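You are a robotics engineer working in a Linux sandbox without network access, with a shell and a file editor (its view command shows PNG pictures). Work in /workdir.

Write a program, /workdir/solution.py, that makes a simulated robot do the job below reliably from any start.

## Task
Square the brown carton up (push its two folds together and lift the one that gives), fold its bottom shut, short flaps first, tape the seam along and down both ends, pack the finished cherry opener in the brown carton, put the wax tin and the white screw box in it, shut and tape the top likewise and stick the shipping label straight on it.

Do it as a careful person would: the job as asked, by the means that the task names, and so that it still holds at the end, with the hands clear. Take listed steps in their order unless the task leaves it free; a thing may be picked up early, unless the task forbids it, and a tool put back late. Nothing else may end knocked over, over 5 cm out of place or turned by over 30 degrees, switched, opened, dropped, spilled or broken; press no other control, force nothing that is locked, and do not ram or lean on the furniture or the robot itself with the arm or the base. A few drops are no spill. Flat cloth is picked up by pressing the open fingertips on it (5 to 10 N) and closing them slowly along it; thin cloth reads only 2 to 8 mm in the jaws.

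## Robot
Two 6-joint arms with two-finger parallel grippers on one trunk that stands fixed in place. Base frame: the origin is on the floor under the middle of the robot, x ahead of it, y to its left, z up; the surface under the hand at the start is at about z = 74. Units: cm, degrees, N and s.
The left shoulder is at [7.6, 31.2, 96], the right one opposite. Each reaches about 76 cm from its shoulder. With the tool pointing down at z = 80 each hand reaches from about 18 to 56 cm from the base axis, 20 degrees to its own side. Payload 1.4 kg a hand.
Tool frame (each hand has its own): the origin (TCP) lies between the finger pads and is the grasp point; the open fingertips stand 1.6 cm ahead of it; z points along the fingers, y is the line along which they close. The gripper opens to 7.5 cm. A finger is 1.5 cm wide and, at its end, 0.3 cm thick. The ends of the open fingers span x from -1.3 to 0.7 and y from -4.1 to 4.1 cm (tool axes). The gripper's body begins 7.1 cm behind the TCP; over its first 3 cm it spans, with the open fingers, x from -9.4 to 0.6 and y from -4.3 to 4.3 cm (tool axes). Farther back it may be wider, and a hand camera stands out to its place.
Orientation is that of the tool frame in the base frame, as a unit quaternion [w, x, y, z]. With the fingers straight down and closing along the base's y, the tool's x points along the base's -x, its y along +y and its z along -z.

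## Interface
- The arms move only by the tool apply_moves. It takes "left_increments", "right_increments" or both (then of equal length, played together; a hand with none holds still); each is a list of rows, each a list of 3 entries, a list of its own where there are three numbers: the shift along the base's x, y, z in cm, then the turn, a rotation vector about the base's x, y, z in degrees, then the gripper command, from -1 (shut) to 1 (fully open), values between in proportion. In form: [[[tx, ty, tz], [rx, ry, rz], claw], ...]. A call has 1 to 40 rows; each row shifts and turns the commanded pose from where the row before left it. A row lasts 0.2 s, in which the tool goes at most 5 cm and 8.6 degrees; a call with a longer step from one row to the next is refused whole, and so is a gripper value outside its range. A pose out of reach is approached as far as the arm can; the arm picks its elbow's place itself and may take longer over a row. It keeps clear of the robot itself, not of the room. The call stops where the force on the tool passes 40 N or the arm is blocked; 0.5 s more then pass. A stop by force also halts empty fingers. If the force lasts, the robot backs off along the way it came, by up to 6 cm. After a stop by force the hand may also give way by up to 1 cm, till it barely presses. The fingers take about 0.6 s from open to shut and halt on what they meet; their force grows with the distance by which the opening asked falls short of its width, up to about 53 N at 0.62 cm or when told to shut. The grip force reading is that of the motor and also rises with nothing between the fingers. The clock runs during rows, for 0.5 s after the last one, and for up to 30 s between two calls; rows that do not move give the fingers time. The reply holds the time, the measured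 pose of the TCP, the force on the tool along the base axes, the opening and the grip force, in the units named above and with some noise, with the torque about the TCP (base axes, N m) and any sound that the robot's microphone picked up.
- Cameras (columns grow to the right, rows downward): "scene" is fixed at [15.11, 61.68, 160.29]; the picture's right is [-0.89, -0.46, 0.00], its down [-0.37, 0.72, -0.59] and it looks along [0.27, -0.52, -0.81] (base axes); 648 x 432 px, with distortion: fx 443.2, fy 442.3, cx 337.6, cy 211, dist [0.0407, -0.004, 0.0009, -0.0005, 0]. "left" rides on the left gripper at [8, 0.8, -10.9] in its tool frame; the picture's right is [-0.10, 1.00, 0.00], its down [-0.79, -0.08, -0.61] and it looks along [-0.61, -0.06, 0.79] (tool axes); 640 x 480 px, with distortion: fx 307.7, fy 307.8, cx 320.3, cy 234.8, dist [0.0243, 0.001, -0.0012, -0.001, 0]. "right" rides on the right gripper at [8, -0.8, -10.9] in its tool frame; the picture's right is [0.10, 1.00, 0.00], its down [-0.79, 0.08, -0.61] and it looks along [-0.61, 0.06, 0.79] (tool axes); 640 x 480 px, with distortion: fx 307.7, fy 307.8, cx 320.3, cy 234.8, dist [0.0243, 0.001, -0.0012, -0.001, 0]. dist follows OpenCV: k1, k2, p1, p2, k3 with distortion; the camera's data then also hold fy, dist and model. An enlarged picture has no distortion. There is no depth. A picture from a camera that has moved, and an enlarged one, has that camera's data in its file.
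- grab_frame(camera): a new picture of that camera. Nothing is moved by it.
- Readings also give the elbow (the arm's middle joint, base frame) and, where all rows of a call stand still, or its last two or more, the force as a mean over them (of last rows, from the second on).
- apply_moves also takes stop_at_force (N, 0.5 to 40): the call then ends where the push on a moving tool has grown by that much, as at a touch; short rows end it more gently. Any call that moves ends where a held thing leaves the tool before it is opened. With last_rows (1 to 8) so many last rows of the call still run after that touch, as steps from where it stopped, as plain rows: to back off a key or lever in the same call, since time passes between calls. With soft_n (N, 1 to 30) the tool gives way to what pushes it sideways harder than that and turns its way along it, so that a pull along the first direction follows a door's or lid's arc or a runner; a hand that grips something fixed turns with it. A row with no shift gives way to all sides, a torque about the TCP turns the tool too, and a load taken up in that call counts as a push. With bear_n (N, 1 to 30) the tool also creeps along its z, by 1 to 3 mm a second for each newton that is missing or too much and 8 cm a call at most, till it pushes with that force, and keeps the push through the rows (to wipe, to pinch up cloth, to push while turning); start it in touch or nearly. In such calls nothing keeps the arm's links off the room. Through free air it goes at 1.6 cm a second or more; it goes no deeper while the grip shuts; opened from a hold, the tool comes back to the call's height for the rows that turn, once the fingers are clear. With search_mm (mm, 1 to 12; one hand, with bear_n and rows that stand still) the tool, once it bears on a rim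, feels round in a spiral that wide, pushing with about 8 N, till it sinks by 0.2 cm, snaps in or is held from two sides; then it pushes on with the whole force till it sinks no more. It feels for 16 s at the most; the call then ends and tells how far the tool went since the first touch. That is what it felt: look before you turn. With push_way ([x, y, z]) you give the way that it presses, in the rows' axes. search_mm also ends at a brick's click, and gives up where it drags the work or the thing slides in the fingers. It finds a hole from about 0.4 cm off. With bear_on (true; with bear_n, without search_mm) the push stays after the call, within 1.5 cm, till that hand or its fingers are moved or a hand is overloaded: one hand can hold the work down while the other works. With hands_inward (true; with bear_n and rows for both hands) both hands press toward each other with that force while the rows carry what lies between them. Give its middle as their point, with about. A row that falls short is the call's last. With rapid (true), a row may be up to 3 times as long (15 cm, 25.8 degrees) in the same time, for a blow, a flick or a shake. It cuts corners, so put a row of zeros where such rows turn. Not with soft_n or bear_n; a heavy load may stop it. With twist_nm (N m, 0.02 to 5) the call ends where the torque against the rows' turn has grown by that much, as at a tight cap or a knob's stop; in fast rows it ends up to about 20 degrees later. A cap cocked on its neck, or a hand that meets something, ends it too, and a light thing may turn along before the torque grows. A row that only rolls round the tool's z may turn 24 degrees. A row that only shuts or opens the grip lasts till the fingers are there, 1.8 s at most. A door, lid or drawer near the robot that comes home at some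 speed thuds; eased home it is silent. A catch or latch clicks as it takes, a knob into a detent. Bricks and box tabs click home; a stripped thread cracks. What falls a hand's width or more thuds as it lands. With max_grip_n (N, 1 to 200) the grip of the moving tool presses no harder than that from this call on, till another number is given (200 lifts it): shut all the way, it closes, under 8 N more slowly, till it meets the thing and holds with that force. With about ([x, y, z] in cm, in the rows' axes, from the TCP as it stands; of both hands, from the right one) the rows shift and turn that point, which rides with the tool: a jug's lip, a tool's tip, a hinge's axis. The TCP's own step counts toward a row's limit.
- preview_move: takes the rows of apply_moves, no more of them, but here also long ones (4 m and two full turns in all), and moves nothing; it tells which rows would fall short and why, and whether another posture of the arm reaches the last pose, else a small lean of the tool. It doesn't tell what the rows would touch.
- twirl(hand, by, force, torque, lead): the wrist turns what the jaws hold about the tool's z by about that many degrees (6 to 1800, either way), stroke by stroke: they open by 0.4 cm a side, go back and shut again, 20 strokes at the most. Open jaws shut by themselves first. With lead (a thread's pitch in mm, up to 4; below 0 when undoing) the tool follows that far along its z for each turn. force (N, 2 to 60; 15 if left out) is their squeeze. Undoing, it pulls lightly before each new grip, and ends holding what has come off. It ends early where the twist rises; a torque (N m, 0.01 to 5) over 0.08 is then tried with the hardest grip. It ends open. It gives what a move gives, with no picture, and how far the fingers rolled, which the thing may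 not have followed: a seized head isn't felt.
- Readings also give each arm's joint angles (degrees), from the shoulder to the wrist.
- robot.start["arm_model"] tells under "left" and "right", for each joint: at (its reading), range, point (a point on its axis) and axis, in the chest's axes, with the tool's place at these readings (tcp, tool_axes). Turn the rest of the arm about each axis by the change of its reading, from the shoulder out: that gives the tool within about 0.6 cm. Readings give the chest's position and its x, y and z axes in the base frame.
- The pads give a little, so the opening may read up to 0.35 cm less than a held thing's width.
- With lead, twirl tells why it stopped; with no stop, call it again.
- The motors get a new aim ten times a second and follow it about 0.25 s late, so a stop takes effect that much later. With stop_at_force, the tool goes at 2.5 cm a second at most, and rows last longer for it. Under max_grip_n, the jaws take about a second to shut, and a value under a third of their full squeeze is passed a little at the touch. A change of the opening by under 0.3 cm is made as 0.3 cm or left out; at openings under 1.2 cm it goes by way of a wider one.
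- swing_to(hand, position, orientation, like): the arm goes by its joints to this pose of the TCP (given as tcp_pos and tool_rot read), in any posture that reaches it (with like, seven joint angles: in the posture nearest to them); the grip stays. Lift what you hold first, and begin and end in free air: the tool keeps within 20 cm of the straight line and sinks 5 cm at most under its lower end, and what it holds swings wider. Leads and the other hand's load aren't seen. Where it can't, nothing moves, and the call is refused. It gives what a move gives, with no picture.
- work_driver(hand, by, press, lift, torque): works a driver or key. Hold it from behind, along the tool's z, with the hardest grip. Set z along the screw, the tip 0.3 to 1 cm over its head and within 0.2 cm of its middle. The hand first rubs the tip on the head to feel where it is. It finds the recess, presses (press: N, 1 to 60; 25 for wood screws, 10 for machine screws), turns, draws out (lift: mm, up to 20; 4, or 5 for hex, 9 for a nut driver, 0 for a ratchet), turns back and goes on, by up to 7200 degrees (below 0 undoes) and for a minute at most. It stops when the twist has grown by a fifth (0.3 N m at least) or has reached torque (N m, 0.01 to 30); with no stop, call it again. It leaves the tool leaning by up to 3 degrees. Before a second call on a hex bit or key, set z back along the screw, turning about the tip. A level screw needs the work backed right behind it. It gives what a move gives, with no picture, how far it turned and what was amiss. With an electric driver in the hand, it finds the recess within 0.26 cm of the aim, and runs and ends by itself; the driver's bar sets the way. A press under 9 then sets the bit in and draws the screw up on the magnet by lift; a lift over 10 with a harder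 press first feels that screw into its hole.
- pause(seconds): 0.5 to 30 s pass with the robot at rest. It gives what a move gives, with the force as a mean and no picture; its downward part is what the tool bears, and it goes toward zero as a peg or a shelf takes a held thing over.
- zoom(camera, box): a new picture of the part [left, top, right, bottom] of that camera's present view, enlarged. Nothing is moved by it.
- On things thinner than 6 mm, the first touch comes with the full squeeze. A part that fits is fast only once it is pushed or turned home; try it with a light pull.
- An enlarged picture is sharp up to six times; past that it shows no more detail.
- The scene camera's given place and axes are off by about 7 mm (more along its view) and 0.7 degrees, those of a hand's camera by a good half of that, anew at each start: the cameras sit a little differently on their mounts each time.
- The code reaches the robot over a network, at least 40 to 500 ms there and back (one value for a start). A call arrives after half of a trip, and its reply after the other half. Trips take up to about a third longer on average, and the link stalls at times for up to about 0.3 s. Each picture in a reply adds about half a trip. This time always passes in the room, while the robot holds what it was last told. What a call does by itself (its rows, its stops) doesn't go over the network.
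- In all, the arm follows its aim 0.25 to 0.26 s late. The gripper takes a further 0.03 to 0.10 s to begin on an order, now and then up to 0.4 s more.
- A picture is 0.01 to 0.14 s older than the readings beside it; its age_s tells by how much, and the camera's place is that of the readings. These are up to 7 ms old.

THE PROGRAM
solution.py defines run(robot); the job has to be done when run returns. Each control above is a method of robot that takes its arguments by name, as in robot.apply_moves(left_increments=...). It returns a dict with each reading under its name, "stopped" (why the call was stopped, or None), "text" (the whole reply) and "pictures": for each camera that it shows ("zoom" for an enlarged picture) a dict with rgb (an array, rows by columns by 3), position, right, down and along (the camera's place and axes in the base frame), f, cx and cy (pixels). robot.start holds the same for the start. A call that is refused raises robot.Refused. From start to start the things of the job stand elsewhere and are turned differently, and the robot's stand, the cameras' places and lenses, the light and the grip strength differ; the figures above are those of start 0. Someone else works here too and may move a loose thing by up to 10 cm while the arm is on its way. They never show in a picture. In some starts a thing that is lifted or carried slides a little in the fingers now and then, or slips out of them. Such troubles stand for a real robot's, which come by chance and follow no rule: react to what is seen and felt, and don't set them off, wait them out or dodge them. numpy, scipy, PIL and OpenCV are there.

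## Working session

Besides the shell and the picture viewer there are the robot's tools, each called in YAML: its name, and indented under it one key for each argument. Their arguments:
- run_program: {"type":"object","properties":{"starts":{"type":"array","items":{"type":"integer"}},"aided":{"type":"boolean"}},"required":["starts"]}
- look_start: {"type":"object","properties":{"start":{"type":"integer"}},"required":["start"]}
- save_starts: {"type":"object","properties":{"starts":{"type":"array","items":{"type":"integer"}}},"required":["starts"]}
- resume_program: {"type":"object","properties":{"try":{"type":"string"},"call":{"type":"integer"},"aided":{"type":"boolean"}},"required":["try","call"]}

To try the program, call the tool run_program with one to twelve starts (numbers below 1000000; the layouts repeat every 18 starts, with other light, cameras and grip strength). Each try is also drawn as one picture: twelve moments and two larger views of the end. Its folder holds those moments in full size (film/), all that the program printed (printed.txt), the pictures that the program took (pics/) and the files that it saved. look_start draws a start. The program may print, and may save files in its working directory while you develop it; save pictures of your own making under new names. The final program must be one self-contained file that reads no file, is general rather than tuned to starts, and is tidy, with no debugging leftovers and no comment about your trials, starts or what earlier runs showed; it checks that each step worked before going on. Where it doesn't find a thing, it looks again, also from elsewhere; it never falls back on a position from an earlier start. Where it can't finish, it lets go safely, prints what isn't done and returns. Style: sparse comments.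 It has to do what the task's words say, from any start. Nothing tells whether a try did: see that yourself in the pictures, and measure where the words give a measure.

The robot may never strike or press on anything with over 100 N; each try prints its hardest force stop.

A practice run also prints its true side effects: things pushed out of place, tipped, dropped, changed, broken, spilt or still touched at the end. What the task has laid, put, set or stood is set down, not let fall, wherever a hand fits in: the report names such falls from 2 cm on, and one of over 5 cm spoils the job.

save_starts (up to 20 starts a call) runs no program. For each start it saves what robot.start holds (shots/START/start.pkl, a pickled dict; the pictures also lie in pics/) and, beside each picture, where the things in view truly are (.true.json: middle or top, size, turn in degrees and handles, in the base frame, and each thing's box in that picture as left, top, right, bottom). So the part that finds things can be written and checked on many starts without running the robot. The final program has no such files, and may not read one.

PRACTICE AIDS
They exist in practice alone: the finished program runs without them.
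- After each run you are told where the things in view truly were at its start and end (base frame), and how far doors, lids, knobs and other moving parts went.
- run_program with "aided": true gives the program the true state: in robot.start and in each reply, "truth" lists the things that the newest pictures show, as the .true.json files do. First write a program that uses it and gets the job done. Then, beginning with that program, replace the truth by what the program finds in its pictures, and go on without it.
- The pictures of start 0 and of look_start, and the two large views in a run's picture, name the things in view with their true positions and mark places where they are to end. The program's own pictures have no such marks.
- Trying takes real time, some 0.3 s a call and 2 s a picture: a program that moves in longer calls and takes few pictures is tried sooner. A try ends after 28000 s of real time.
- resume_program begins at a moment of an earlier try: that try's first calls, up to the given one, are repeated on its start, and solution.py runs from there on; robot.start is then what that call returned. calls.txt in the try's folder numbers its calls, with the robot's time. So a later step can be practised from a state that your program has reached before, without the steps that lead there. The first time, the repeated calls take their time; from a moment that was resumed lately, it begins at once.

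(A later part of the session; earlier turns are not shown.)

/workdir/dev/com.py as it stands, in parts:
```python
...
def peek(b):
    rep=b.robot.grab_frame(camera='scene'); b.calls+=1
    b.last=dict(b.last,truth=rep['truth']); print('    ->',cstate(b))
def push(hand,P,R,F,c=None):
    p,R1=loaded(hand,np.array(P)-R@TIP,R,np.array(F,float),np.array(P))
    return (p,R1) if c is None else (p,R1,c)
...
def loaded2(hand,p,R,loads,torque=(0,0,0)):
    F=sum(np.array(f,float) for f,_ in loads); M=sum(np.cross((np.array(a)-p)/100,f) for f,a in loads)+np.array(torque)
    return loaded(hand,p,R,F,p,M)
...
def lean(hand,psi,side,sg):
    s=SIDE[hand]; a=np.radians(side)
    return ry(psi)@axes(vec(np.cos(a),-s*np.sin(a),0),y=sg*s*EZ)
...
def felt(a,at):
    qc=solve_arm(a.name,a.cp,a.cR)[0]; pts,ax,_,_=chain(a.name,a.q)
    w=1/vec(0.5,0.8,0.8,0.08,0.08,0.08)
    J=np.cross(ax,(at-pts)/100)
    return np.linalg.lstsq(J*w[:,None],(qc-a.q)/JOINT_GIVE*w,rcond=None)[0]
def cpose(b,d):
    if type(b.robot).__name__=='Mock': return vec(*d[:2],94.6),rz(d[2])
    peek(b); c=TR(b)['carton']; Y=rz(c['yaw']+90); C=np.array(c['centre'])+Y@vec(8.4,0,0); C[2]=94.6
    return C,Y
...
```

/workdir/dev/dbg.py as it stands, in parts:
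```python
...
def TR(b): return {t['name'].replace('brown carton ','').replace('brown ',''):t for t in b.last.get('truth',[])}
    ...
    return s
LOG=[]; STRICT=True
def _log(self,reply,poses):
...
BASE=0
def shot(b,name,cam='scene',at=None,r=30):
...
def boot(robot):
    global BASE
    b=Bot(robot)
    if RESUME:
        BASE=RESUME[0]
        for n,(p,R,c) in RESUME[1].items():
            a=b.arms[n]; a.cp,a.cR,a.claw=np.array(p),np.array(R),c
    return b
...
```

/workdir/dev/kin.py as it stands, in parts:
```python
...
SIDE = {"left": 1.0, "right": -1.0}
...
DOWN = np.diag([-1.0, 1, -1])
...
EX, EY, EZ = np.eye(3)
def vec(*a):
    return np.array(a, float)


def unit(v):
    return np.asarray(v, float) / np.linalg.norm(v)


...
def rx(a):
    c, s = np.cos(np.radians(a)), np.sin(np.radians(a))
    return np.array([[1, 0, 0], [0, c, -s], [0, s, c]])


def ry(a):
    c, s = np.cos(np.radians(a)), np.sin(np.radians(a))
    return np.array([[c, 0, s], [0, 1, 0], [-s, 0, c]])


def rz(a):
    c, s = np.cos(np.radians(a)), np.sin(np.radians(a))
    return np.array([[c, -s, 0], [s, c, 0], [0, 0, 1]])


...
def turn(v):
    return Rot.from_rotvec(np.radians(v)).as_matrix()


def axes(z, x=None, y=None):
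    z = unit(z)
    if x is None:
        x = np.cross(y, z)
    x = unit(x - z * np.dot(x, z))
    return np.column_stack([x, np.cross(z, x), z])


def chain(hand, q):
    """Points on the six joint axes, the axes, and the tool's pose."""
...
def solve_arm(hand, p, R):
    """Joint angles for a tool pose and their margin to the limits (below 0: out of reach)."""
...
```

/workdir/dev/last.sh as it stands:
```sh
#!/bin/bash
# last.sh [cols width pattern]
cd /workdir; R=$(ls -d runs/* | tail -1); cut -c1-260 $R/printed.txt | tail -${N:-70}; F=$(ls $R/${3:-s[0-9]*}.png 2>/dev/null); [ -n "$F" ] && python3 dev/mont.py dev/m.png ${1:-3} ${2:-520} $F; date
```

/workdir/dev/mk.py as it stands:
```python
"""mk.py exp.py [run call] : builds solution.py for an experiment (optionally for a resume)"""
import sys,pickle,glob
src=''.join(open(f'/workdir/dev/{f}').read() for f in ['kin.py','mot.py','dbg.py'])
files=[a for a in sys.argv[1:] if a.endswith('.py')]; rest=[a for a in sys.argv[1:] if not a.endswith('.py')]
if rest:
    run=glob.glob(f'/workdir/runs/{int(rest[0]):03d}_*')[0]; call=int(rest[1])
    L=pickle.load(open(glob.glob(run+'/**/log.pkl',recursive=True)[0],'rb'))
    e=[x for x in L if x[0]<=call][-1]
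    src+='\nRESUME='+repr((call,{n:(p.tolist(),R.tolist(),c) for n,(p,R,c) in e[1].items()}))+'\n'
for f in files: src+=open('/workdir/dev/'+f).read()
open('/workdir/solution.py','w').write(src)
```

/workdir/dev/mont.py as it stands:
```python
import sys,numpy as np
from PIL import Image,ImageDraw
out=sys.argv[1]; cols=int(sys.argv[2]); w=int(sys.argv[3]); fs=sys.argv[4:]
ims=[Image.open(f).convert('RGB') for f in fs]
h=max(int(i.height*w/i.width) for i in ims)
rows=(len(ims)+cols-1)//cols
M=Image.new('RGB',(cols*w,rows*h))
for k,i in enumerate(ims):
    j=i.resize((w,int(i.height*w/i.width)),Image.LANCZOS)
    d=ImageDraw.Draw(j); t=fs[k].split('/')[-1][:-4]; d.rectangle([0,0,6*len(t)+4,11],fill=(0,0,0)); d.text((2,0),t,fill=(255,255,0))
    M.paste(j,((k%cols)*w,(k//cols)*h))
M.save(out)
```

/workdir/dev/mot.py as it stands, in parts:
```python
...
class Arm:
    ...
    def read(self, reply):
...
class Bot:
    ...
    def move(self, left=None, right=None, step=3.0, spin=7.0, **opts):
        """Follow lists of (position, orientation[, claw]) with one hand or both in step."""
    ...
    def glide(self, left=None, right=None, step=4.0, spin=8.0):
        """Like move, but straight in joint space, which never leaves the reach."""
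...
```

```bash
cd /workdir/dev; cat > fitc.py <<'EOF'
import pickle,re
from kin import *
from scipy.optimize import least_squares
np.set_printoptions(precision=1,suppress=True,linewidth=200)
o=pickle.load(open('../runs/044_start17/prev.pkl','rb'))
def frames(n,q):
    pts,_,p,R=chain(n,q); R1=rz(q[0]); R2=R1@ry(q[1]); R3=R2@ry(q[2]-90); R4=R3@ry(q[3])
    return np.array([pts[1],pts[2],pts[3],p]),np.array([R2,R3,R4,R])
S0=[(0,0,0,0,6),(0,0,0,7,5),(0,0,0,13,5),(0,0,0,20,5),(0,0,0,26.4,6),(1,4,0,5,5),(1,10,0,6,4.5),(1,15,0,6,4.5),(1,20,0,6,4.5),(2,0,0,0,5.5),(2,4,0,3,5),(2,7.4,0,4,5),
 (3,-4.4,0,-16.6,5.5),(3,-4.4,0,-12,5),(3,-4.4,3,-8,5),(3,-4.4,-3,-8,5),(3,-2,4,-3,3),(3,-2,-4,-3,3),(3,-.3,4,.6,2),(3,-.3,-4,.6,2),(3,8.5,0,-12,3),(3,4,0,-12,2)]
S0=np.array(S0,float); LK=S0[:,0].astype(int)
D=[];B=[]
for P,t in o:
    m=re.findall(r'(left|right) hand would fall short.*?\(row (\d+): ([^;]*);',t)
    F={n:[frames(n,q) for q in P[n]] for n in P}
    if m:
        n,k,why=min(m,key=lambda x:int(x[1])); k=int(k)
    else: n,k,why=None,41,''
    D.append((F,k,why,n))
import collections; print(collections.Counter(d[2] for d in D))
def pos(Fs,S):
    O=np.array([f[0] for f in Fs]); R=np.array([f[1] for f in Fs]); return O[:,LK],R[:,LK]
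def gap(A,Bq,S):
    a=A[0]+np.einsum('nkij,kj->nki',A[1],S[:,:3]); b=Bq[0]+np.einsum('nkij,kj->nki',Bq[1],S[:,:3])
    return (np.linalg.norm(a[:,:,None]-b[:,None],axis=3)-S[:,3][:,None]-S[:,3]).reshape(len(a),-1).min(1)
S=S0[:,1:].copy()
for it in range(3):
    L=[];Rr=[];lab=[]
    for F,k,why,n in D:
        g=gap(pos(F['left'][:k],S),pos(F['right'][:k],S),S); j=g.argmin()
        if g[j]<5: L.append(F['left'][j]);Rr.append(F['right'][j]);lab.append(1)
        if 'other arm' in why: L.append(F['left'][k]);Rr.append(F['right'][k]);lab.append(-1)
    A=pos(L,S);Bq=pos(Rr,S);lab=np.array(lab)
    def res(x):
        S=x.reshape(-1,4); return np.r_[np.minimum(gap(A,Bq,S)*lab,0),0.15*(S-S0[:,1:]).ravel()]
    if it==0: e=res(S.ravel())[:len(lab)]; print('init',np.sort(e[lab>0])[:10],np.sort(e[lab<0])[:10])
    S=least_squares(res,S.ravel(),max_nfev=15,loss='soft_l1').x.reshape(-1,4)
    e=res(S.ravel())[:len(lab)]; print(len(lab),np.sort(e[lab>0])[:10],np.sort(e[lab<0])[:10])
print(np.c_[LK,S].round(1).tolist())
pickle.dump((LK,S,D),open('/tmp/coll.pkl','wb'))
EOF
time python3 fitc.py
```

```text
Counter({'the arm would meet the other arm': 225, '': 128, "the arm would meet the robot's body": 67})
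init [-10.3 -10.  -10.  -10.   -9.8  -9.8  -9.6  -9.4  -9.4  -9.3] [-1.4 -1.  -0.8 -0.8 -0.6 -0.6 -0.4 -0.3 -0.3 -0.3]
540 [-4.7 -4.5 -4.4 -4.3 -4.2 -3.7 -3.5 -3.3 -3.3 -3.1] [-4.2 -3.8 -3.8 -3.6 -3.3 -3.1 -3.  -2.8 -2.7 -2.6]
545 [-3.4 -3.  -2.9 -2.5 -2.4 -2.3 -2.1 -1.8 -1.6 -1.5] [-3.1 -2.4 -2.2 -2.1 -2.  -1.7 -1.7 -1.5 -1.5 -1.5]
546 [-1.8 -1.6 -1.6 -1.5 -1.5 -1.3 -1.2 -1.2 -1.2 -1.1] [-2.7 -2.6 -2.5 -2.4 -2.2 -1.7 -1.6 -1.5 -1.5 -1.4]
[[0.0, -13.9, -0.3, 7.7, -32.1], [0.0, 0.6, 0.3, 8.0, 3.7], [0.0, 0.7, -3.8, 15.9, 5.2], [0.0, 15.1, -14.0, 21.4, -6.8], [0.0, 11.9, -1.4, 31.2, 2.1], [1.0, -3.3, 4.8, 15.7, 3.0], [1.0, 17.9, -4.7, 24.2, -0.3], [1.0, 25.2, 1.1, 5.3, 3.1], [1.0, 30.6, -4.0, 17.0, 1.2], [2.0, -8.3, -0.1, -0.5, 2.3], [2.0, 6.8, -6.5, 4.4, 1.5], [2.0, 8.6, 2.2, 8.8, 2.0], [3.0, 0.1, 9.9, -19.3, 1.8], [3.0, -5.4, -7.3, -13.5, 1.5], [3.0, -9.0, 9.9, -10.9, 0.9], [3.0, -8.6, -5.0, -8.8, 1.2], [3.0, -2.8, 7.3, -3.7, 1.4], [3.0, -6.2, -7.4, -3.8, 1.3], [3.0, 0.3, 0.4, -1.0, 1.5], [3.0, 1.7, -3.8, 4.8, 0.8], [3.0, 9.9, 1.1, -9.2, 1.9], [3.0, -0.6, 2.0, -8.8, 1.6]]
real	0m41.841s
user	0m33.127s
sys	0m9.426s
```

```bash
cd /workdir/dev; cat > /tmp/h.py <<'EOF'
src=open('fitc.py').read().split("S=S0[:,1:].copy()")[0]
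exec(src)
S=S0[:,1:].copy()
for n,m in (('left','right'),('right','left')):
  for name,idx in (('same',lambda k:k),('prev',lambda k:max(k-1,0)),('start',lambda k:0),('end',lambda k:40)):
    hit=[];free=[]
    for (P,t),(F,_,_,_) in zip(o,D):
        r=re.findall(n+r' hand would fall short.*?\(row (\d+): ([^;]*);',t)
        g=gap(pos(F[n],S),pos([F[m][idx(k)] for k in range(41)],S),S)
        if r and 'other' in r[0][1]: hit.append(g[int(r[0][0])])
        if not r: free.append(g.min())
    print(n,name,len(hit),np.percentile(hit,[0,10,50,90,100]),len(free),np.percentile(free,[0,10,50]))
EOF
PYTHONPATH=. python3 /tmp/h.py
```

```text
Counter({'the arm would meet the other arm': 225, '': 128, "the arm would meet the robot's body": 67})
left same 191 [-8.5 -6.2 -3.3 -0.6  0.8] 215 [-10.5  -8.8  -1.4]
left prev 191 [-8.3 -6.2 -3.  -0.4  1.6] 215 [-10.7  -8.7  -1.2]
left start 191 [-7.4  0.6 10.5 20.2 32. ] 215 [-6.3  6.  27.2]
left end 191 [-9.9 -7.3 -0.4  9.9 16.1] 215 [-10.6  -9.   -1. ]
right same 186 [-9.2 -6.  -3.3 -0.3  2.6] 172 [-10.3  -9.   -4.7]
right prev 186 [-9.2 -5.7 -2.7 -0.2  2.5] 172 [-10.3  -9.2  -4.4]
right start 186 [-6.2  0.8 11.1 22.1 36.1] 172 [-10.1  -0.2  17.3]
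right end 186 [-9.2 -6.7 -0.9  8.5 15.2] 172 [-10.6  -9.   -4.6]
```

```bash
cd /workdir/dev; cat > /tmp/h.py <<'EOF'
src=open('fitc.py').read().split("S=S0[:,1:].copy()")[0]
exec(src)
def parts(n,q):
    pts,_,p,R=chain(n,q); O,Rs=frames(n,q); e=pts[2]+6*Rs[1][:,2]
    seg=[(pts[1],pts[2]),(e,pts[3]),(pts[3],pts[4]),(pts[4],p+R@vec(-4.4,0,-8)),(p+R@vec(-4.4,0,-8),p),(p+R@vec(2,0,-12),p+R@vec(8,0,-11))]
    return np.array([np.linspace(a,b,9) for a,b in seg])
names=['up','fore','j4','body','fing','cam']
free=[];hit=[]
for (P,t),(F,k,why,n) in zip(o,D):
    A=np.array([parts('left',q) for q in P['left']]);B=np.array([parts('right',q) for q in P['right']])
    d=np.linalg.norm(A[:,:,None,:,None]-B[:,None,:,None],axis=-1).min((3,4)); d=np.minimum(d,d.transpose(0,2,1))
    free.append(d[:k].min(0))
    if 'other' in why: hit.append(d[k])
free=np.array(free);hit=np.array(hit)
print(names); print(free.min(0)); print(np.sort(free,0)[6])
th=np.sort(free,0)[3]
m=(hit-th)[:,:5,:5]; m[:,3:,3:]=99
print(np.percentile(m.min((1,2)),[0,10,50,75,90,97,100]))
i=np.argsort(-m.min((1,2)))[:6]
for j in i: print(hit[j][np.triu_indices(6)])
EOF
PYTHONPATH=. python3 /tmp/h.py
```

```text
Counter({'the arm would meet the other arm': 225, '': 128, "the arm would meet the robot's body": 67})
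['up', 'fore', 'j4', 'body', 'fing', 'cam']
[[16.2  1.5  1.5  0.9  1.9  5.1]
 [ 1.5  0.8  0.5  0.5  0.5  0.2]
 [ 1.5  0.5  0.4  0.3  0.4  0.2]
 [ 0.9  0.5  0.3  0.3  0.3  0.2]
 [ 1.9  0.5  0.4  0.3  0.2  0.5]
 [ 5.1  0.2  0.2  0.2  0.5  1. ]]
[[26.6  8.1  6.8  7.5  5.9 10.6]
 [ 8.1  2.1  1.9  1.7  2.2  2.3]
 [ 6.8  1.9  4.   1.2  1.5  2.9]
 [ 7.5  1.7  1.2  3.4  1.1  1.8]
 [ 5.9  2.2  1.5  1.1  0.7  1.8]
 [10.6  2.3  2.9  1.8  1.8  3.9]]
[ 1.2  5.7  9.  10.7 12.4 14.2 15.3]
[45.5 31.2 30.9 30.4 30.4 31.4 19.2 18.7 18.9 21.9 13.  17.4 17.4 18.9  7.2 17.4 18.7  6.5 19.4  8.5 12.6]
[44.3 34.  34.  34.4 39.1 38.8 22.8 18.1 17.1 17.3 19.9 18.1 16.3 16.2 19.3 16.4 16.2 19.5 17.9 23.  26.6]
[50.6 41.2 40.7 40.7 42.7 41.9 21.7 18.  17.6 18.3 19.4 17.3 15.9 15.9 15.6 15.9 15.8 15.6 15.8 18.1 22.7]
[41.9 27.2 26.4 26.4 32.2 24.8 21.4 17.1 17.1 16.2  5.8 19.5 17.9 16.2  6.1 21.5 17.1 11.5 22.  20.  18. ]
[45.6 39.1 39.2 40.5 45.2 37.6 21.7 20.3 19.9 20.4 16.9 18.1 16.4 15.6 10.9 15.8 11.7  9.6 11.7 10.2 13.8]
[44.  36.2 36.4 38.9 45.1 41.5 20.3 19.8 19.5 19.9 22.1 17.8 15.3 15.3 17.4 14.2 12.1 17.  12.  17.4 19.2]
```

```bash
cd /workdir/dev; cat > /tmp/h.py <<'EOF'
src=open('fitc.py').read().split("S=S0[:,1:].copy()")[0]
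exec(src)
for (P,t),(F,k,why,n) in list(zip(o,D))[3::4]:
    if 'body' in why:
        pts,_,p,R=chain(n,P[n][k]); r=lambda a:a.round().astype(int).tolist()
        print(r(P[n][k]),'el',r(pts[2]),'j4',r(pts[3]),'w',r(pts[4]),'tcp',r(p),'cam',r(p+R@vec(8,0,-11)))
EOF
PYTHONPATH=. python3 /tmp/h.py | head -30 | tr -d ' '
```

```text
Counter({'thearmwouldmeettheotherarm':225,'':128,"thearmwouldmeettherobot'sbody":67})
[48,3,137,20,24,-20]el[8,-27,122]j4[22,-12,107]w[23,-11,100]tcp[20,-6,84]cam[19,-18,90]
[59,16,123,12,30,-29]el[11,-22,121]j4[21,-4,107]w[23,-1,101]tcp[20,6,85]cam[22,-7,89]
[101,-18,138,-49,-20,-91]el[7,-36,121]j4[3,-12,114]w[1,-5,117]tcp[8,9,121]cam[14,-2,117]
[102,-22,121,39,-75,-36]el[8,-38,121]j4[3,-13,123]w[2,-8,117]tcp[18,-6,113]cam[11,-18,115]
[-31,-42,150,63,13,80]el[-7,-22,116]j4[14,-35,114]w[15,-36,107]tcp[21,-30,91]cam[21,-23,103]
[85,1,112,40,-18,70]el[6,-27,122]j4[8,-3,118]w[8,1,112]tcp[10,7,96]cam[-1,2,102]
[61,23,138,-33,31,-70]el[12,-19,120]j4[19,-7,99]w[21,-2,94]tcp[23,10,83]cam[30,-1,84]
[-3,-27,147,60,16,-62]el[-4,-30,120]j4[20,-31,112]w[20,-31,105]tcp[18,-30,88]cam[14,-39,96]
[95,-49,151,35,47,15]el[8,-48,113]j4[5,-23,114]w[5,-18,109]tcp[-8,-15,98]cam[-1,-26,100]
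[-25,-23,167,50,-74,-84]el[-1,-27,120]j4[16,-35,104]w[14,-34,97]tcp[7,-49,97]cam[12,-42,107]
[83,15,119,7,69,-85]el[7,-21,121]j4[10,1,109]w[10,5,103]tcp[-3,13,95]cam[10,13,92]
[53,-12,144,60,-40,49]el[4,-33,122]j4[17,-15,110]w[16,-16,103]tcp[19,-26,89]cam[7,-22,94]
[56,-1,130,44,0,-9]el[7,-29,122]j4[20,-10,112]w[20,-9,104]tcp[20,-11,87]cam[16,-19,97]
[92,-39,160,7,10,101]el[6,-45,117]j4[6,-21,109]w[6,-15,104]tcp[-2,-2,95]cam[-8,-11,104]
[82,7,130,-4,57,-8]el[7,-25,122]j4[10,-4,108]w[10,2,103]tcp[-3,8,94]cam[6,-3,91]
[79,3,124,53,44,77]el[7,-27,122]j4[11,-4,113]w[11,-4,105]tcp[-4,-2,96]cam[-2,-4,110]
[91,5,132,-47,19,43]el[6,-25,122]j4[6,-5,108]w[6,3,108]tcp[-3,18,105]cam[-4,5,99]
[49,14,139,7,35,-72]el[12,-24,122]j4[22,-11,102]w[24,-9,95]tcp[22,-2,80]cam[29,-13,83]
[17,-37,156,54,-35,63]el[-7,-34,117]j4[16,-27,110]w[17,-27,103]tcp[18,-33,87]cam[11,-22,91]
[74,7,138,-16,19,-83]el[7,-25,122]j4[13,-7,106]w[14,-1,101]tcp[17,12,90]cam[26,2,94]
[71,21,114,56,72,9]el[10,-19,121]j4[17,1,108]w[16,0,100]tcp[-1,0,97]cam[7,-10,103]
[75,-25,139,-43,52,76]el[4,-39,120]j4[10,-15,115]w[12,-8,118]tcp[-1,3,119]cam[-1,-10,113]
[33,-15,146,58,23,-44]el[2,-33,121]j4[21,-20,110]w[20,-21,103]tcp[13,-21,87]cam[14,-31,96]
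[82,9,114,58,38,63]el[7,-24,122]j4[10,0,114]w[10,0,106]tcp[-4,-1,95]cam[-3,-4,109]
[30,-50,142,44,-35,12]el[-10,-39,113]j4[12,-27,118]w[16,-24,113]tcp[26,-29,99]cam[13,-27,100]
[106,-32,127,33,-32,75]el[9,-42,118]j4[2,-18,122]w[1,-12,118]tcp[3,1,107]cam[-8,-7,108]
[75,-34,144,11,42,75]el[3,-42,118]j4[9,-18,115]w[11,-12,111]tcp[-1,-1,105]cam[-3,-13,110]
[-41,-47,147,42,-70,4]el[-7,-19,114]j4[12,-35,116]w[15,-38,110]tcp[6,-50,102]cam[6,-37,100]
[93,-23,156,-23,-5,-19]el[6,-38,120]j4[5,-16,108]w[5,-9,106]tcp[7,5,96]cam[9,-8,93]
```

```bash
cd /workdir/dev; cat > coll.py <<'EOF'
from kin import *
np.set_printoptions(precision=1,suppress=True,linewidth=200)
S0=np.array([(0,0,0,0,5),(0,0,0,7,4.5),(0,0,0,13,4.5),(0,0,0,20,4.5),(0,0,0,26.4,5),(1,4,0,5,4.5),(1,10,0,6,4),(1,15,0,6,4),(1,20,0,6,4),(2,0,0,0,4.8),(2,4,0,3,4.3),(2,7.4,0,6,4.5),
 (3,-4.4,0,-16.6,4.5),(3,-4.4,0,-12,3.6),(3,-2,2.3,-8.3,2.8),(3,-2,-2.3,-8.3,2.8),(3,-6.8,2.3,-8.3,2.8),(3,-6.8,-2.3,-8.3,2.8),(3,8.3,0,-12,2.2),(3,4,0,-12.5,1),
 (3,-2.5,3,-4,2.3),(3,-2.5,-3,-4,2.3),(3,-.8,3.9,-.5,1.2),(3,-.8,-3.9,-.5,1.2)],float)
LK=S0[:,0].astype(int); RAD=S0[:,4]
def spheres(n,q,op=7.5):
    pts,_,p,R=chain(n,q); R2=rz(q[0])@ry(q[1]); R3=R2@ry(q[2]-90); R4=R3@ry(q[3])
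    S=S0[:,1:4].copy(); S[-2:,1]*=(op+.3)/7.8; S[-4:-2,1]*=(op+4)/11.5
    return np.array([pts[1],pts[2],pts[3],p])[LK]+np.einsum('kij,kj->ki',np.array([R2,R3,R4,R])[LK],S)
def pair(a,ra,b,rb): return (np.linalg.norm(a[:,None]-b,axis=2)-ra[:,None]-rb).min()
def boxd(a,ra,c,Y,half):
    d=np.abs((a-c)@Y)-half
    return (np.linalg.norm(np.maximum(d,0),axis=1)+np.minimum(d.max(1),0)-ra).min()
def body(a):
    return min(boxd(a[5:],RAD[5:],vec(0,0,80),np.eye(3),vec(12,40,9.5)),(np.hypot(a[:,0],a[:,1])-RAD-4).min(),pair(a[12:],RAD[12:],a[:4],RAD[:4]))
GUN=np.array([(0,0,1.5,1.4),(0,0,-1.5,1.4),(-3,2.5,0,3)]+[(-10.6+3*np.cos(a),5.95+3*np.sin(a),0,3.2) for a in np.arange(6)*np.pi/3]+[(-x,3.45,0,1.7) for x in (18,21,24,28)])
GE=lambda t: rx(t)@np.column_stack([-EZ,EY,EX])
def grasp(A,d): return vec(-d,3.45,0),ry(-A)@DOWN
EOF
cat > s3.py <<'EOF'
from coll import *
import sys
from scipy.optimize import differential_evolution as de
def ev(x,top,two,A,d,show=False):
    xc,yc,yaw,v0,az,ln,t2,u0,roll=x; Y=rz(yaw); C=vec(xc,yc,top)
    RL=Y@rz(az)@ry(-ln)@DOWN
    if two: u0=0
    else: RL=RL@rz(roll)
    pl=C+Y@vec(u0,v0,0)-RL@vec(-.3,0,1.6); ql,ml=solve_arm('left',pl,RL); L=spheres('left',ql,7.5 if two else 0)
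    m={'jl':ml/4,'lb':body(L),'lc':boxd(L[:-4],RAD[:-4],C-vec(0,0,10),Y,vec(8.6,15.4,10))+1}
    if two: m['sep']=(7.8*abs(np.sin(np.radians(az)))-5)*3
    pg,rg=grasp(A,d)
    for k,(v,z,t) in enumerate(((16.6,-5,8),(16.6,1,t2),(12,1.5,t2))):
        G=Y@GE(t); P=C+Y@vec(0,v,z); qr,mr=solve_arm('right',P+G@pg,G@rg); Rr=spheres('right',qr,2.2)
        m.update({f'jr{k}':mr/4,f'aa{k}':pair(L,RAD,Rr,RAD),f'lg{k}':pair(L,RAD,P+GUN[:,:3]@G.T,GUN[:,3]),f'rb{k}':body(Rr)})
    if show: print(x,{k:round(v,1) for k,v in m.items() if v<min(m.values())+1},ql,qr)
    return -min(m.values())
for top in (94.9,87):
  for A in (150,165,180):
    for azr in ((-140,0),):
        r=de(ev,[(26,38),(-22,5),(-20,20),(-12,12),azr,(-80,80),(5,30),(-3,3),(-120,120)],args=(top,True,A,24),maxiter=40,popsize=8,seed=0,polish=False)
        print(top,A,round(-r.fun,1),end=' '); ev(r.x,top,True,A,24,True)
EOF
time python3 s3.py | sed 's/np.float64//g'
```

```text
94.9 150 1.1 [ 34.8 -21.4 -17.   -0.6 -43.5  78.3   7.2   0.5 -96. ] {'lc': (1.1), 'sep': (1.1), 'aa0': (1.3), 'jr1': (1.2), 'lg2': (2.0)} [-61.5  29.  111.3 -38.5   0.9  -0.2] [ 48.1   9.4  54.3  76.  -49.4  50.1]
94.9 165 1.6 [ 38.  -20.8 -19.  -11.4 -45.   58.    5.4  -1.9  -1.3] {'lc': (1.6), 'sep': (1.6), 'aa2': (1.6)} [-65.7  52.7  51.1  18.2   1.4  -0.9] [ 49.7   6.6  71.   46.9 -63.   37.1]
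94.9 180 1.4 [  26.7  -21.7   20.    -2.  -135.4   66.2    6.9   -2.1   23.7] {'lc': (1.5), 'sep': (1.4), 'lg1': (1.6), 'lg2': (1.5)} [-55.2  39.   77.5  15.1 -52.6  35.2] [ 86.1 -44.5 124.5  10.1 -66.1   6.9]
87 150 1.0 [ 30.9 -21.9  12.4   0.8 -43.7  79.8  11.8   2.8  96.4] {'lb': (1.7), 'lc': (1.0), 'sep': (1.2), 'aa0': (1.0), 'lg2': (1.0)} [-76.7  42.9 110.7 -49.2  44.4 -10.1] [ 49.6 -31.8 111.8  43.1 -26.2  29.7]
87 165 1.4 [ 37.9 -21.7 -19.1 -10.8 -44.7  68.9   7.2   0.8  80.5] {'lc': (1.4), 'sep': (1.5), 'aa0': (1.6), 'aa2': (1.4)} [-65.8  53.6  77.5 -20.1   1.9  -0.7] [ 48.1  -2.4  99.7  25.1 -61.4  36.6]
87 180 1.5 [  26.5  -22.    18.8   -4.3 -135.1   64.4   10.1   -1.9  -32.5] {'lc': (1.5), 'sep': (1.5), 'lg0': (1.9), 'lg1': (1.8), 'lg2': (1.6)} [-56.5  50.8  73.9   8.9 -51.1  36.5] [ 83.8 -54.1 145.1  -1.  -65.   10.1]
real	0m19.814s
user	0m18.900s
sys	0m0.081s
```

```bash
cd /workdir/dev
cat > gunh.py <<'EOF'
def GH(hand,t):
    s=SIDE[hand]; return rx(s*t)@np.column_stack([-EZ,s*EY,s*EX])
GRASP={'right':(vec(-19,3.45,-0.6),axes(-EZ,x=EX)),'left':(vec(-26,3.45,0.8),axes(EZ,x=EX))}
def ghold(hand,P,G,F=(0,0,0),w=4.0,c=None,back=0):
    pg,rg=GRASP[hand]; P=np.array(P,float)
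    r=loaded2(hand,P+G@(pg-back*rg[:,2]),G@rg,[(vec(0,0,w),P+G@vec(-12,4.5,-0.3)),(F,P)])
    return r if c is None else r+(c,)
def gpose(a):
    pg,rg=GRASP[a.name]; G=a.R@rg.T; return a.p-G@pg,G
def holder(hand,C,Y,z,fz=0,v=4,c=0.5): return push(hand,C+Y@vec(0,v*SIDE[hand],z),Y@lean(hand,90,38,1),(0,0,-fz),c)
def inhand(b,a):
    if type(b.robot).__name__=='Mock': return
    g=TR(b).get('blue tape gun')
    if g:
        P,G=gpose(a); print('      gun centre err',G.T@(g['centre']-P)-vec(-14.1,5.1,0),'handle err',G.T@(g['handles'][0]-P)-vec(-23.44,3.4,0),'grip',b.last[a.name+'_grip_force'])
EOF
cat > exp17.py <<'EOF'
def run(robot):
    b=boot(robot); C,Y=cpose(b,(37.85,1.8,-4))
    def go(h,v,z,t,fv=0,fz=0,step=0.7,u=0):
        s=SIDE[h]; b.move(**{h:[ghold(h,C+Y@vec(u,s*v,z),Y@GH(h,t),Y@vec(0,-s*fv,-fz))]},step=step)
        print('      rel',Y.T@(gpose(b.arms[h])[0]-C))
    b.move(left=[holder('left',C,Y,4),holder('left',C,Y,5,v=17,c=1)])
    go('right',7,1.2,10,0,5); go('right',-1,1.2,10,1,5)
    for z in (3,5,6,7,8,9,10): go('right',-1,z,10)
    shot(b,'a','left')
    G=rz(90)@GH('right',0); P=vec(31,0,99)
    b.glide(right=[ghold('right',P,G)],left=[ghold('left',P,G,w=0,c=1,back=9)])
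    shot(b,'a','left'); inhand(b,b.R)
    P,G=gpose(b.R)
    b.move(left=[ghold('left',P,G,w=0,c=1)],step=1.5)
    shot(b,'a','left')
    b.move(left=[(b.L.cp,b.L.cR,-1)],max_grip_n=200)
    shot(b,'a','scene',P+vec(0,0,20),20)
    b.move(right=[(b.R.p,b.R.R,1)],left=[ghold('left',P,G)])
    b.move(right=[ghold('right',P,G,w=0,back=9)],step=1.5)
    shot(b,'a','right'); inhand(b,b.L)
    b.glide(left=[ghold('left',C+Y@vec(0,19,4),Y@GH('left',0))],right=[(b.R.cp,b.R.cR)])
    b.glide(right=[holder('right',C,Y,8,v=12),holder('right',C,Y,3)])
    b.move(right=[holder('right',C,Y,0.3,15)],step=1)
    shot(b,'a','right'); inhand(b,b.L)
    go('left',19,-6.5,3,step=2); shot(b,'a','right'); inhand(b,b.L)
    for f in (0,1,2,3,4,5): go('left',16.6,-6.5,3,f); peek(b); inhand(b,b.L)
    go('left',16.6,-1,3,4.5); go('left',17.5,3,3); go('left',13.5,3,10); go('left',13.5,1.2,10,0,5); go('left',5,1.2,10,1,5); go('left',5,3,10)
    b.move(right=[holder('right',C,Y,4),holder('right',C,Y,5,v=19,c=1)])
    go('left',5,1.2,10,1,5,u=1); go('left',-6,1.2,10,1,5,u=1); go('left',-6,11,10); go('left',25,11,0,step=3)
    shot(b,'a','scene',C,25)
EOF
cd ..; python3 dev/mk.py com.py gunh.py exp17.py 39 205; python3 dev/dry.py
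```

```text
5: l8 |6: r24 |6: r20 |7: r19 |7: r19 |7: r19 |7: r19 |7: r19 |7: r19 |7: r19 |10: l8 r24 |13: l11 |15: l27 |17: l26 r24 |18: r8 |20: l32 r8 |21: r12 |22: r37 |24: l39 |25: l39 |25: l40 |25: l40 |25: l40 |25: l40 |25: l40 |26: l42 |26: l54 |26: l49 |26: l49 |26: l37 |26: l36 |27: r19 |28: l37 |28: l28 |28: l13 |28: l21 |
```

resume_program:
  try: "039_start9"
  call: 205
  aided: true

```text
start 9: the program ran to its end; ended at 543 s after 52 calls; force stops 0; side effects: tape gun is still touched; picture: runs/045_start9/film.png
truly, at the start (base frame, cm): brown carton middle [39.5, 12.2, 74.2], turned -90.0 degrees; finished cherry opener middle [39.0, 39.0, 76.0], turned 180.0 degrees; brown carton inside top [34.0, 12.2, 82.6], turned -90.0 degrees; wax tin middle [60.0, 28.4, 75.1], turned 12.0 degrees; white screw box middle [68.7, 40.5, 75.0], turned -148.0 degrees; shipping label middle [64.5, -29.0, 81.5], turned -90.0 degrees; brown carton back bottom flap middle [29.2, -4.2, 75.1], turned to 0.0 degrees (shut 90.0, open 0.0); brown carton back wall middle [39.5, -4.2, 75.1], turned to 178.0 degrees (shut 90.0, open 0.0); brown carton front bottom flap middle [29.2, 12.2, 74.2], turned to 0.0 degrees (shut 90.0, open 0.0); brown carton back top flap middle [49.8, -4.2, 75.1], turned to 0.0 degrees (shut 90.0, open 0.0); brown carton left bottom flap middle [29.6, 19.0, 74.9], turned to 0.0 degrees (shut 90.0, open 0.0); wax rag middle [53.5, 69.3, 90.1], its own corners [[42.7, 79.8, 90.1], [42.8, 59.1, 90.1], [63.7, 59.1, 90.1], [63.6, 79.9, 90.1]], 100% lying open; brown carton left wall middle [39.5, 19.0, 74.9], turned to 2.0 degrees (shut 90.0, open 0.0); brown carton front top flap middle [49.8, 12.2, 74.2], turned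 to 0.0 degrees (shut 90.0, open 0.0); blue tape gun middle [40.4, -32.6, 76.9], turned 10.0 degrees; brown carton left top flap middle [49.4, 19.0, 74.9], turned to 0.0 degrees (shut 90.0, open 0.0)
truly, at the end (base frame, cm): brown carton middle [29.2, 2.5, 88.4], turned -93.0 degrees; finished cherry opener middle [39.0, 39.0, 76.0], turned 180.0 degrees; brown carton inside top [37.6, 2.0, 93.9], turned -93.0 degrees; wax tin middle [60.0, 28.4, 75.1], turned 12.0 degrees; white screw box middle [68.7, 40.5, 75.0], turned -148.0 degrees; shipping label middle [64.5, -29.0, 81.5], turned -90.0 degrees; brown carton right bottom flap middle [37.1, -9.3, 93.6], turned to 96.1 degrees (shut 90.0, open 0.0); brown carton right wall middle [36.8, -13.5, 88.4], turned to 87.6 degrees (shut 90.0, open 0.0); blue tape gun middle [39.5, 32.9, 118.8], turned 45.0 degrees; brown carton back bottom flap middle [41.8, 1.1, 94.4], turned to 90.4 degrees (shut 90.0, open 0.0); brown carton front bottom flap middle [33.3, 2.2, 94.4], turned to 90.3 degrees (shut 90.0, open 0.0); brown carton right top flap middle [36.7, -13.4, 78.5], turned to 0.6 degrees (shut 90.0, open 0.0); brown carton back wall middle [46.0, 0.9, 88.4], turned to 92.4 degrees (shut 90.0, open 0.0); brown carton back top flap middle [45.9, 0.9, 78.1], turned to 1.3 degrees (shut 90.0, open 0.0); brown carton front top flap middle [29.2, 2.4, 78.1], turned to 0.2 degrees (shut 90.0, open 0.0); brown carton left bottom flap middle [38.0, 12.7, 93.9], turned to 92.3 degrees (shut 90.0, open 0.0)
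truly, parts that move: brown carton back bottom flap turns from 90 (shut) to 0 (open) degrees: 0 at the start, 0 to 90.4 on the way, 90.4 at the end; brown carton back wall turns from 90 (shut) to 0 (open) degrees: 178 at the start, 92.3 to 178 on the way, 92.4 at the end; brown carton front bottom flap turns from 90 (shut) to 0 (open) degrees: 0 at the start, 0 to 90.4 on the way, 90.3 at the end; brown carton back top flap turns from 90 (shut) to 0 (open) degrees: 0 at the start, 0 to 1.3 on the way, 1.3 at the end; brown carton left bottom flap turns from 90 (shut) to 0 (open) degrees: 0 at the start, 0 to 92.4 on the way, 92.3 at the end; brown carton left wall turns from 90 (shut) to 0 (open) degrees: 2 at the start, 2 to 87.7 on the way, 87.6 at the end; brown carton front top flap turns from 90 (shut) to 0 (open) degrees: 0 at the start, -0.5 to 3.3 on the way, 0.2 at the end; brown carton left top flap turns from 90 (shut) to 0 (open) degrees: 0 at the start, 0 to 0.9 on the way, 0.9 at the end
```

```bash
cd /workdir; N=130 dev/last.sh 4 480 | cut -c1-170
```

```text
    -> C[29.4, 2.4, 88.4] y-94.0 t90 lb=92 rb=96 fb=90 bb=90 ft=3 
#207 t453 L[39.1 20. 100.7] e[0.1 0. 0. ] r0.7 F[-3. 0. -2.] o7.45  
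#208 t457 R[38. -5.4 115.2] e[0.1 -0.1 0.8] r1.4 F[-2. -1. 2.] o2.18  
      rel [ 0.1 -7.5  1.3]
#209 t460 R[38.6 3. 115.3] e[0.2 -0.2 0.6] r0.7 F[0. -2. 1.] o2.18  {'heard': 'rip, rip'}
      rel [0.2 1.7 1.4]
#210 t462 R[38.7 2.9 116.7] e[0.3 0.5 -2.2] r4.1 F[1. -0. -6.] o2.18  
      rel [0.1 1.2 2.8]
#211 t464 R[38.6 2.9 118.7] e[0.3 0.5 -2.2] r4.0 F[1. 1. -5.] o2.18  
      rel [0.1 1.2 4.8]
#212 t465 R[38.6 2.9 119.9] e[0.3 0.6 -2. ] r3.9 F[0. 1. -5.] o2.18  
      rel [0.1 1.3 6. ]
#213 t466 R[38.5 2.8 121. ] e[0.3 0.5 -2. ] r3.7 F[0. -1. -5.] o2.18  
      rel [0.1 1.3 7. ]
#214 t468 R[38.5 2.8 122.1] e[0.2 0.5 -1.8] r3.5 F[-1. -2. -5.] o2.18  
      rel [0.1 1.3 8.2]
#215 t469 R[38.5 2.8 123.2] e[0.2 0.5 -1.7] r3.5 F[-2. -3. -7.] o2.18  
      rel [0.1 1.3 9.3]
#216 t470 R[38.5 2.7 124.2] e[0.3 0.5 -1.7] r3.4 F[-0. -2. -7.] o2.18  {'heard': 'snap'}
      rel [ 0.1  1.2 10.3]
    -> 217 a C[29.0, 2.5, 88.4] y-93.0 t90 lw=88 lb=92 rb=96 fb=90 bb=90 lt=1 ft=2 
#218 t474 L[34.7 8.2 125. ] e[0.2 0. 0. ] r0.3 F[-0. 0. -1.] o7.45 R[34.7 0.8 117.7] e[0.4 0.3 -2.8] r6.8 F[1. -0. -6.] o2.18  
    -> 219 a C[29.0, 2.5, 88.4] y-93.0 t90 lb=92 rb=96 fb=90 bb=90 ft=2 
      gun centre err [0.5 0.8 0. ] handle err [ 0.4  1.  -0.6] grip 58.5
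#220 t477 L[34.6 -0.4 124.7] e[-0.2 0. -0. ] r0.7 F[-4. 1. -3.] o7.45  
    -> 221 a C[29.0, 2.5, 88.4] y-93.0 t90 lb=92 rb=96 fb=90 bb=90 ft=2 
#222 t480 L[35.1 -0.3 124.9] e[0.3 0.1 0.2] r1.5 F[1. 0. 0.] o2.18  
    -> 224 a C[29.0, 2.5, 88.4] y-93.0 t90 lw=88 lb=92 rb=96 fb=90 bb=90 rt=1 ft=2 
#225 t482 L[35. -0.5 124.9] e[0.6 -0.2 -2.2] r6.4 F[-2. 0. -6.] o2.18 R[34.1 1.2 117.7] e[-0.2 0.1 0.1] r0.9 F[-2. -0. -1.] o7.5  
#226 t484 R[35. -8. 117.6] e[0.3 0.2 -0.1] r0.3 F[1. 1. -0.] o7.5  
    -> 227 a C[29.0, 2.5, 88.4] y-93.0 t90 lw=88 lb=92 rb=96 fb=90 bb=90 rt=1 ft=2 
      gun centre err [ 0.6  0.6 -0.2] handle err [ 0.7 -0.  -0.6] grip 57.4
#228 t489 L[40.2 24.1 124.6] e[0.4 -0.2 -3.7] r7.5 F[0. -1. -2.] o2.18 R[35. -7.9 117.6] e[0.3 0.2 -0.1] r0.3 F[1. -0. -2.] o7.5  
#229 t493 R[37.5 -3.2 98.9] e[0.1 0.2 0.2] r0.7 F[-3. -3. -2.] o5.6  
#230 t496 R[36.9 -4.2 96.4] e[2.6 2.8 5.8] r13.2 F[0. -2. 20.] o5.59  
    -> 231 a C[29.3, 2.4, 88.4] y-93.0 t90 lw=88 lb=92 rb=96 fb=90 bb=90 rt=1 ft=-0 
      gun centre err [ 0.5  0.7 -0.5] handle err [ 0.6  0.2 -1. ] grip 57.5
#232 t498 L[40.1 22.7 114.1] e[0.1 -0.1 -3.8] r7.6 F[1. -2. 0.] o2.18  
      rel [-0.2 18.8 -6.6]
    -> 233 a C[29.3, 2.4, 88.4] y-93.0 t90 lw=88 lb=92 rb=96 fb=90 bb=90 rt=1 ft=-0 
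      gun centre err [ 0.9  0.8 -0.3] handle err [ 1.   0.1 -0.9] grip 58.2
#234 t501 L[39.8 20.2 114. ] e[-0. -0.2 -3.7] r7.3 F[-2. 2. 0.] o2.18  
      rel [-0.3 16.4 -6.7]
    -> C[29.3, 2.4, 88.4] y-93.0 t90 lw=88 lb=92 rb=96 fb=90 bb=90 rt=1 ft=-0 
      gun centre err [ 0.8  0.9 -0.4] handle err [ 0.9  0.3 -0.8] grip 58.0
#236 t502 L[39.9 19.8 114.3] e[0.1 -0.1 -3.8] r7.5 F[-0. 1. 0.] o2.18  
      rel [ 0.  15.3 -6.4]
    -> C[29.3, 2.4, 88.4] y-93.0 t90 lw=88 lb=92 rb=96 fb=90 bb=90 rt=1 ft=-0 
      gun centre err [ 0.8  0.8 -0.3] handle err [ 1.   0.3 -0.9] grip 58.0
#238 t504 L[39.8 19.5 114.5] e[0.1 0.2 -4. ] r8.3 F[-1. 1. 1.] o2.18  
      rel [ 0.1 14.5 -6.2]
    -> C[29.3, 2.4, 88.4] y-93.0 t90 lw=88 lb=92 rb=96 fb=90 bb=90 rt=1 ft=-0 
      gun centre err [ 0.9  1.  -0.4] handle err [ 1.   0.3 -0.9] grip 57.6
#240 t506 L[39.8 19.5 114.5] e[0.2 0.7 -4.4] r9.9 F[0. 2. 0.] o2.18  
      rel [ 0.1 14.4 -6.1]
    -> C[29.3, 2.4, 88.4] y-93.0 t90 lw=88 lb=92 rb=96 fb=90 bb=90 rt=1 ft=-0 
      gun centre err [ 0.8  1.  -0.4] handle err [ 1.   0.4 -0.9] grip 58.3
#242 t507 L[39.8 19.4 114.5] e[0.3 1.2 -4.8] r11.6 F[0. 0. 0.] o2.18  
      rel [ 0.2 14.3 -6.1]
    -> C[29.3, 2.4, 88.4] y-93.0 t90 lw=88 lb=92 rb=96 fb=90 bb=90 rt=1 ft=-0 
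      gun centre err [ 0.8  1.1 -0.4] handle err [ 0.9  0.4 -0.9] grip 57.5
#244 t509 L[39.8 19.4 114.5] e[0.4 1.6 -5.1] r13.5 F[0. 2. 0.] o2.18  
      rel [ 0.1 14.1 -6. ]
    -> C[29.3, 2.4, 88.4] y-93.0 t90 lw=88 lb=92 rb=96 fb=90 bb=90 rt=1 ft=-0 
      gun centre err [ 0.8  1.2 -0.4] handle err [ 1.   0.5 -0.9] grip 57.8
#246 t512 L[39.8 19.4 119.9] e[0.6 1.3 -5. ] r12.4 F[-1. 2. 0.] o2.18  
      rel [ 0.1 14.2 -0.7]
#247 t514 L[39.9 21.2 123.7] e[0.3 -0.3 -3.6] r7.1 F[-1. -1. -0.] o2.18  
      rel [-0.2 17.2  2.9]
#248 t517 L[39.4 14.1 123.8] e[0.2 -0.3 -2.8] r5.6 F[-2. 1. -0.] o2.18  
      rel [-0.3 13.3  3. ]
#249 t520 L[39.4 14. 118.9] e[-0. -0.2 -2.2] r4.4 F[0. -1. 0.] o2.18  
      rel [-2.6 14.9 -1.6]
#250 t523 L[38.8 7.9 117.5] e[-0. 2.9 -4.1] r17.9 F[-0. 7. 0.] o2.18  
      rel [-3.9 13.7 -1.8]
#251 t526 L[38.8 5.9 123.7] e[0.1 -0.1 -2.4] r5.3 F[-0. 0. 1.] o2.18  
      rel [-0.2  5.7  3. ]
#252 t528 R[36.7 -18.3 100.7] e[0.3 0. 0. ] r0.6 F[4. 0. 1.] o7.5  
#253 t531 L[39.6 5.2 122.8] e[-0.2 0.3 1.2] r2.1 F[-2. 2. -1.] o2.18  {'heard': 'rip'}
      rel [1.3 3.6 2. ]
#254 t535 L[38.9 -5.6 123. ] e[-0.1 0.5 1.3] r1.6 F[-1. 2. 2.] o2.18  {'heard': 'snap'}
      rel [ 1.1 -7.4  2.1]
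#255 t539 L[38. -5.3 132.1] e[0.2 -0.7 -1.8] r3.0 F[0. 1. -5.] o2.18  
      rel [-0.1 -6.3 11.3]
#256 t543 L[40.6 30.2 131.5] e[0.7 0.1 -3.7] r8.1 F[-1. -0. -6.] o2.18  
      rel [-0.3 25.2 10.9]
    -> 257 a C[29.2, 2.5, 88.4] y-93.0 t90 lw=88 lb=92 rb=96 fb=90 bb=90 ft=0 
                                                                                                                                                                          
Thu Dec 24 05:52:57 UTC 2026
```

View /workdir/dev/m.png

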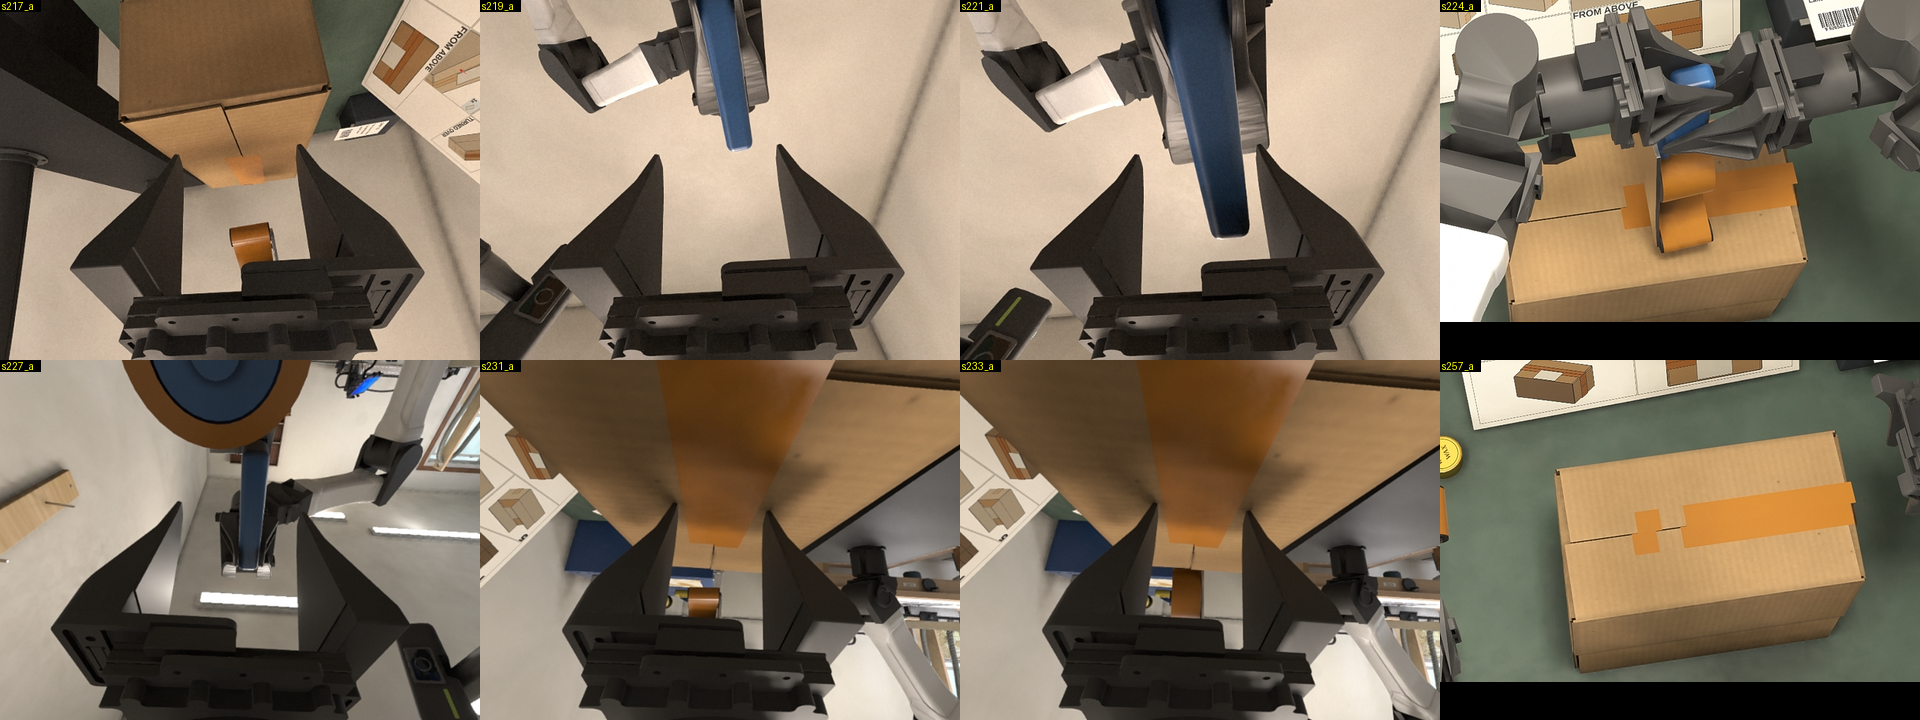

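```bash
cd /workdir/dev; cat >> gunh.py <<'EOF'
def troll(b,a):
    if type(b.robot).__name__=='Mock': return gpose(a)
    rep=b.robot.grab_frame(camera='scene'); b.calls+=1; b.last=dict(b.last,truth=rep['truth'])
    g=TR(b)['blue tape gun']; P,G=gpose(a); d=unit(np.array(g['centre'])-g['handles'][0])
    G=turn(np.degrees(np.cross(G@unit(vec(9.34,1.7,0)),d)))@G
    return g['centre']+G@vec(14.1,-5.1,0),G
EOF
sed -i 's/^LOG=\[\]; STRICT=True/LOG=[]; STRICT=True; QUIET=False/; s/^    print(. .\.join(s.split())/    if not QUIET or reply["stopped"]: print(" ".join(s.split())/' dbg.py; grep -n QUIET dbg.py | cut -c1-120
cat > exp18.py <<'EOF'
QUIET=True
def run(robot):
    b=boot(robot); C,Y=cpose(b,(37.6,2,-3)); h='left'; a=b.L
    def go(v,z,t,fv=0,fz=0,step=0.7,u=0,pr=True):
        b.move(left=[ghold(h,C+Y@vec(u,v,z),Y@GH(h,t),Y@vec(0,-fv,-fz))],step=step); s=b.last.get('heard','')
        if pr:
            P,G=troll(b,a); print(b.calls+BASE,(u,v,z,fv,fz),'meas',Y.T@(gpose(a)[0]-C),'true',Y.T@(P-C),'ax',np.degrees(Y.T@G[:,2])[1:],'felt',felt(a,gpose(a)[0]),s)
        return s
    go(9.7,4,10,step=3,u=2,pr=False)
    for u in (2.0,1.6,1.2,0.8,0.4,0):
        go(9.7,3,10,u=u,pr=False)
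        if go(9.7,2,10,0,6,u=u): break
    for v in (8.5,7,5.5,4,2.5,1,-1,-3): go(v,2,10,1,6,u=u)
    go(-3,13,10); go(18,8,3,step=3,pr=False)
    b.glide(right=[holder('right',C,Y,8,v=12),holder('right',C,Y,3)])
    b.move(right=[holder('right',C,Y,0.3,17)],step=1)
    go(17,-4,3,step=2)
    for f in (0,1.5,2.5,3.5,4.5,5.5,6.5):
        if go(14.4,-4,3,f): break
    for z in (-5,-6,-7,-5,-3,-1,0,1): go(14.4,z,3,f)
    go(15,3,3); go(12,3,10); go(12,2,10,0,6); go(9,2,10,1,6); go(9,13,10);go(25,13,10,step=3,pr=False)
    b.move(right=[holder('right',C,Y,4),holder('right',C,Y,5,v=19,c=1)])
    shot(b,'a','scene',C,22)
EOF
cd ..; python3 dev/mk.py com.py gunh.py exp18.py 45 257; python3 dev/dry.py | tr '|' '\n' | grep '\['
```

```text
13:LOG=[]; STRICT=True; QUIET=False
20:    if not QUIET or reply["stopped"]: print(" ".join(s.split()).replace('[ ','['),reply['stopped'] or '',ex or '',flu
```

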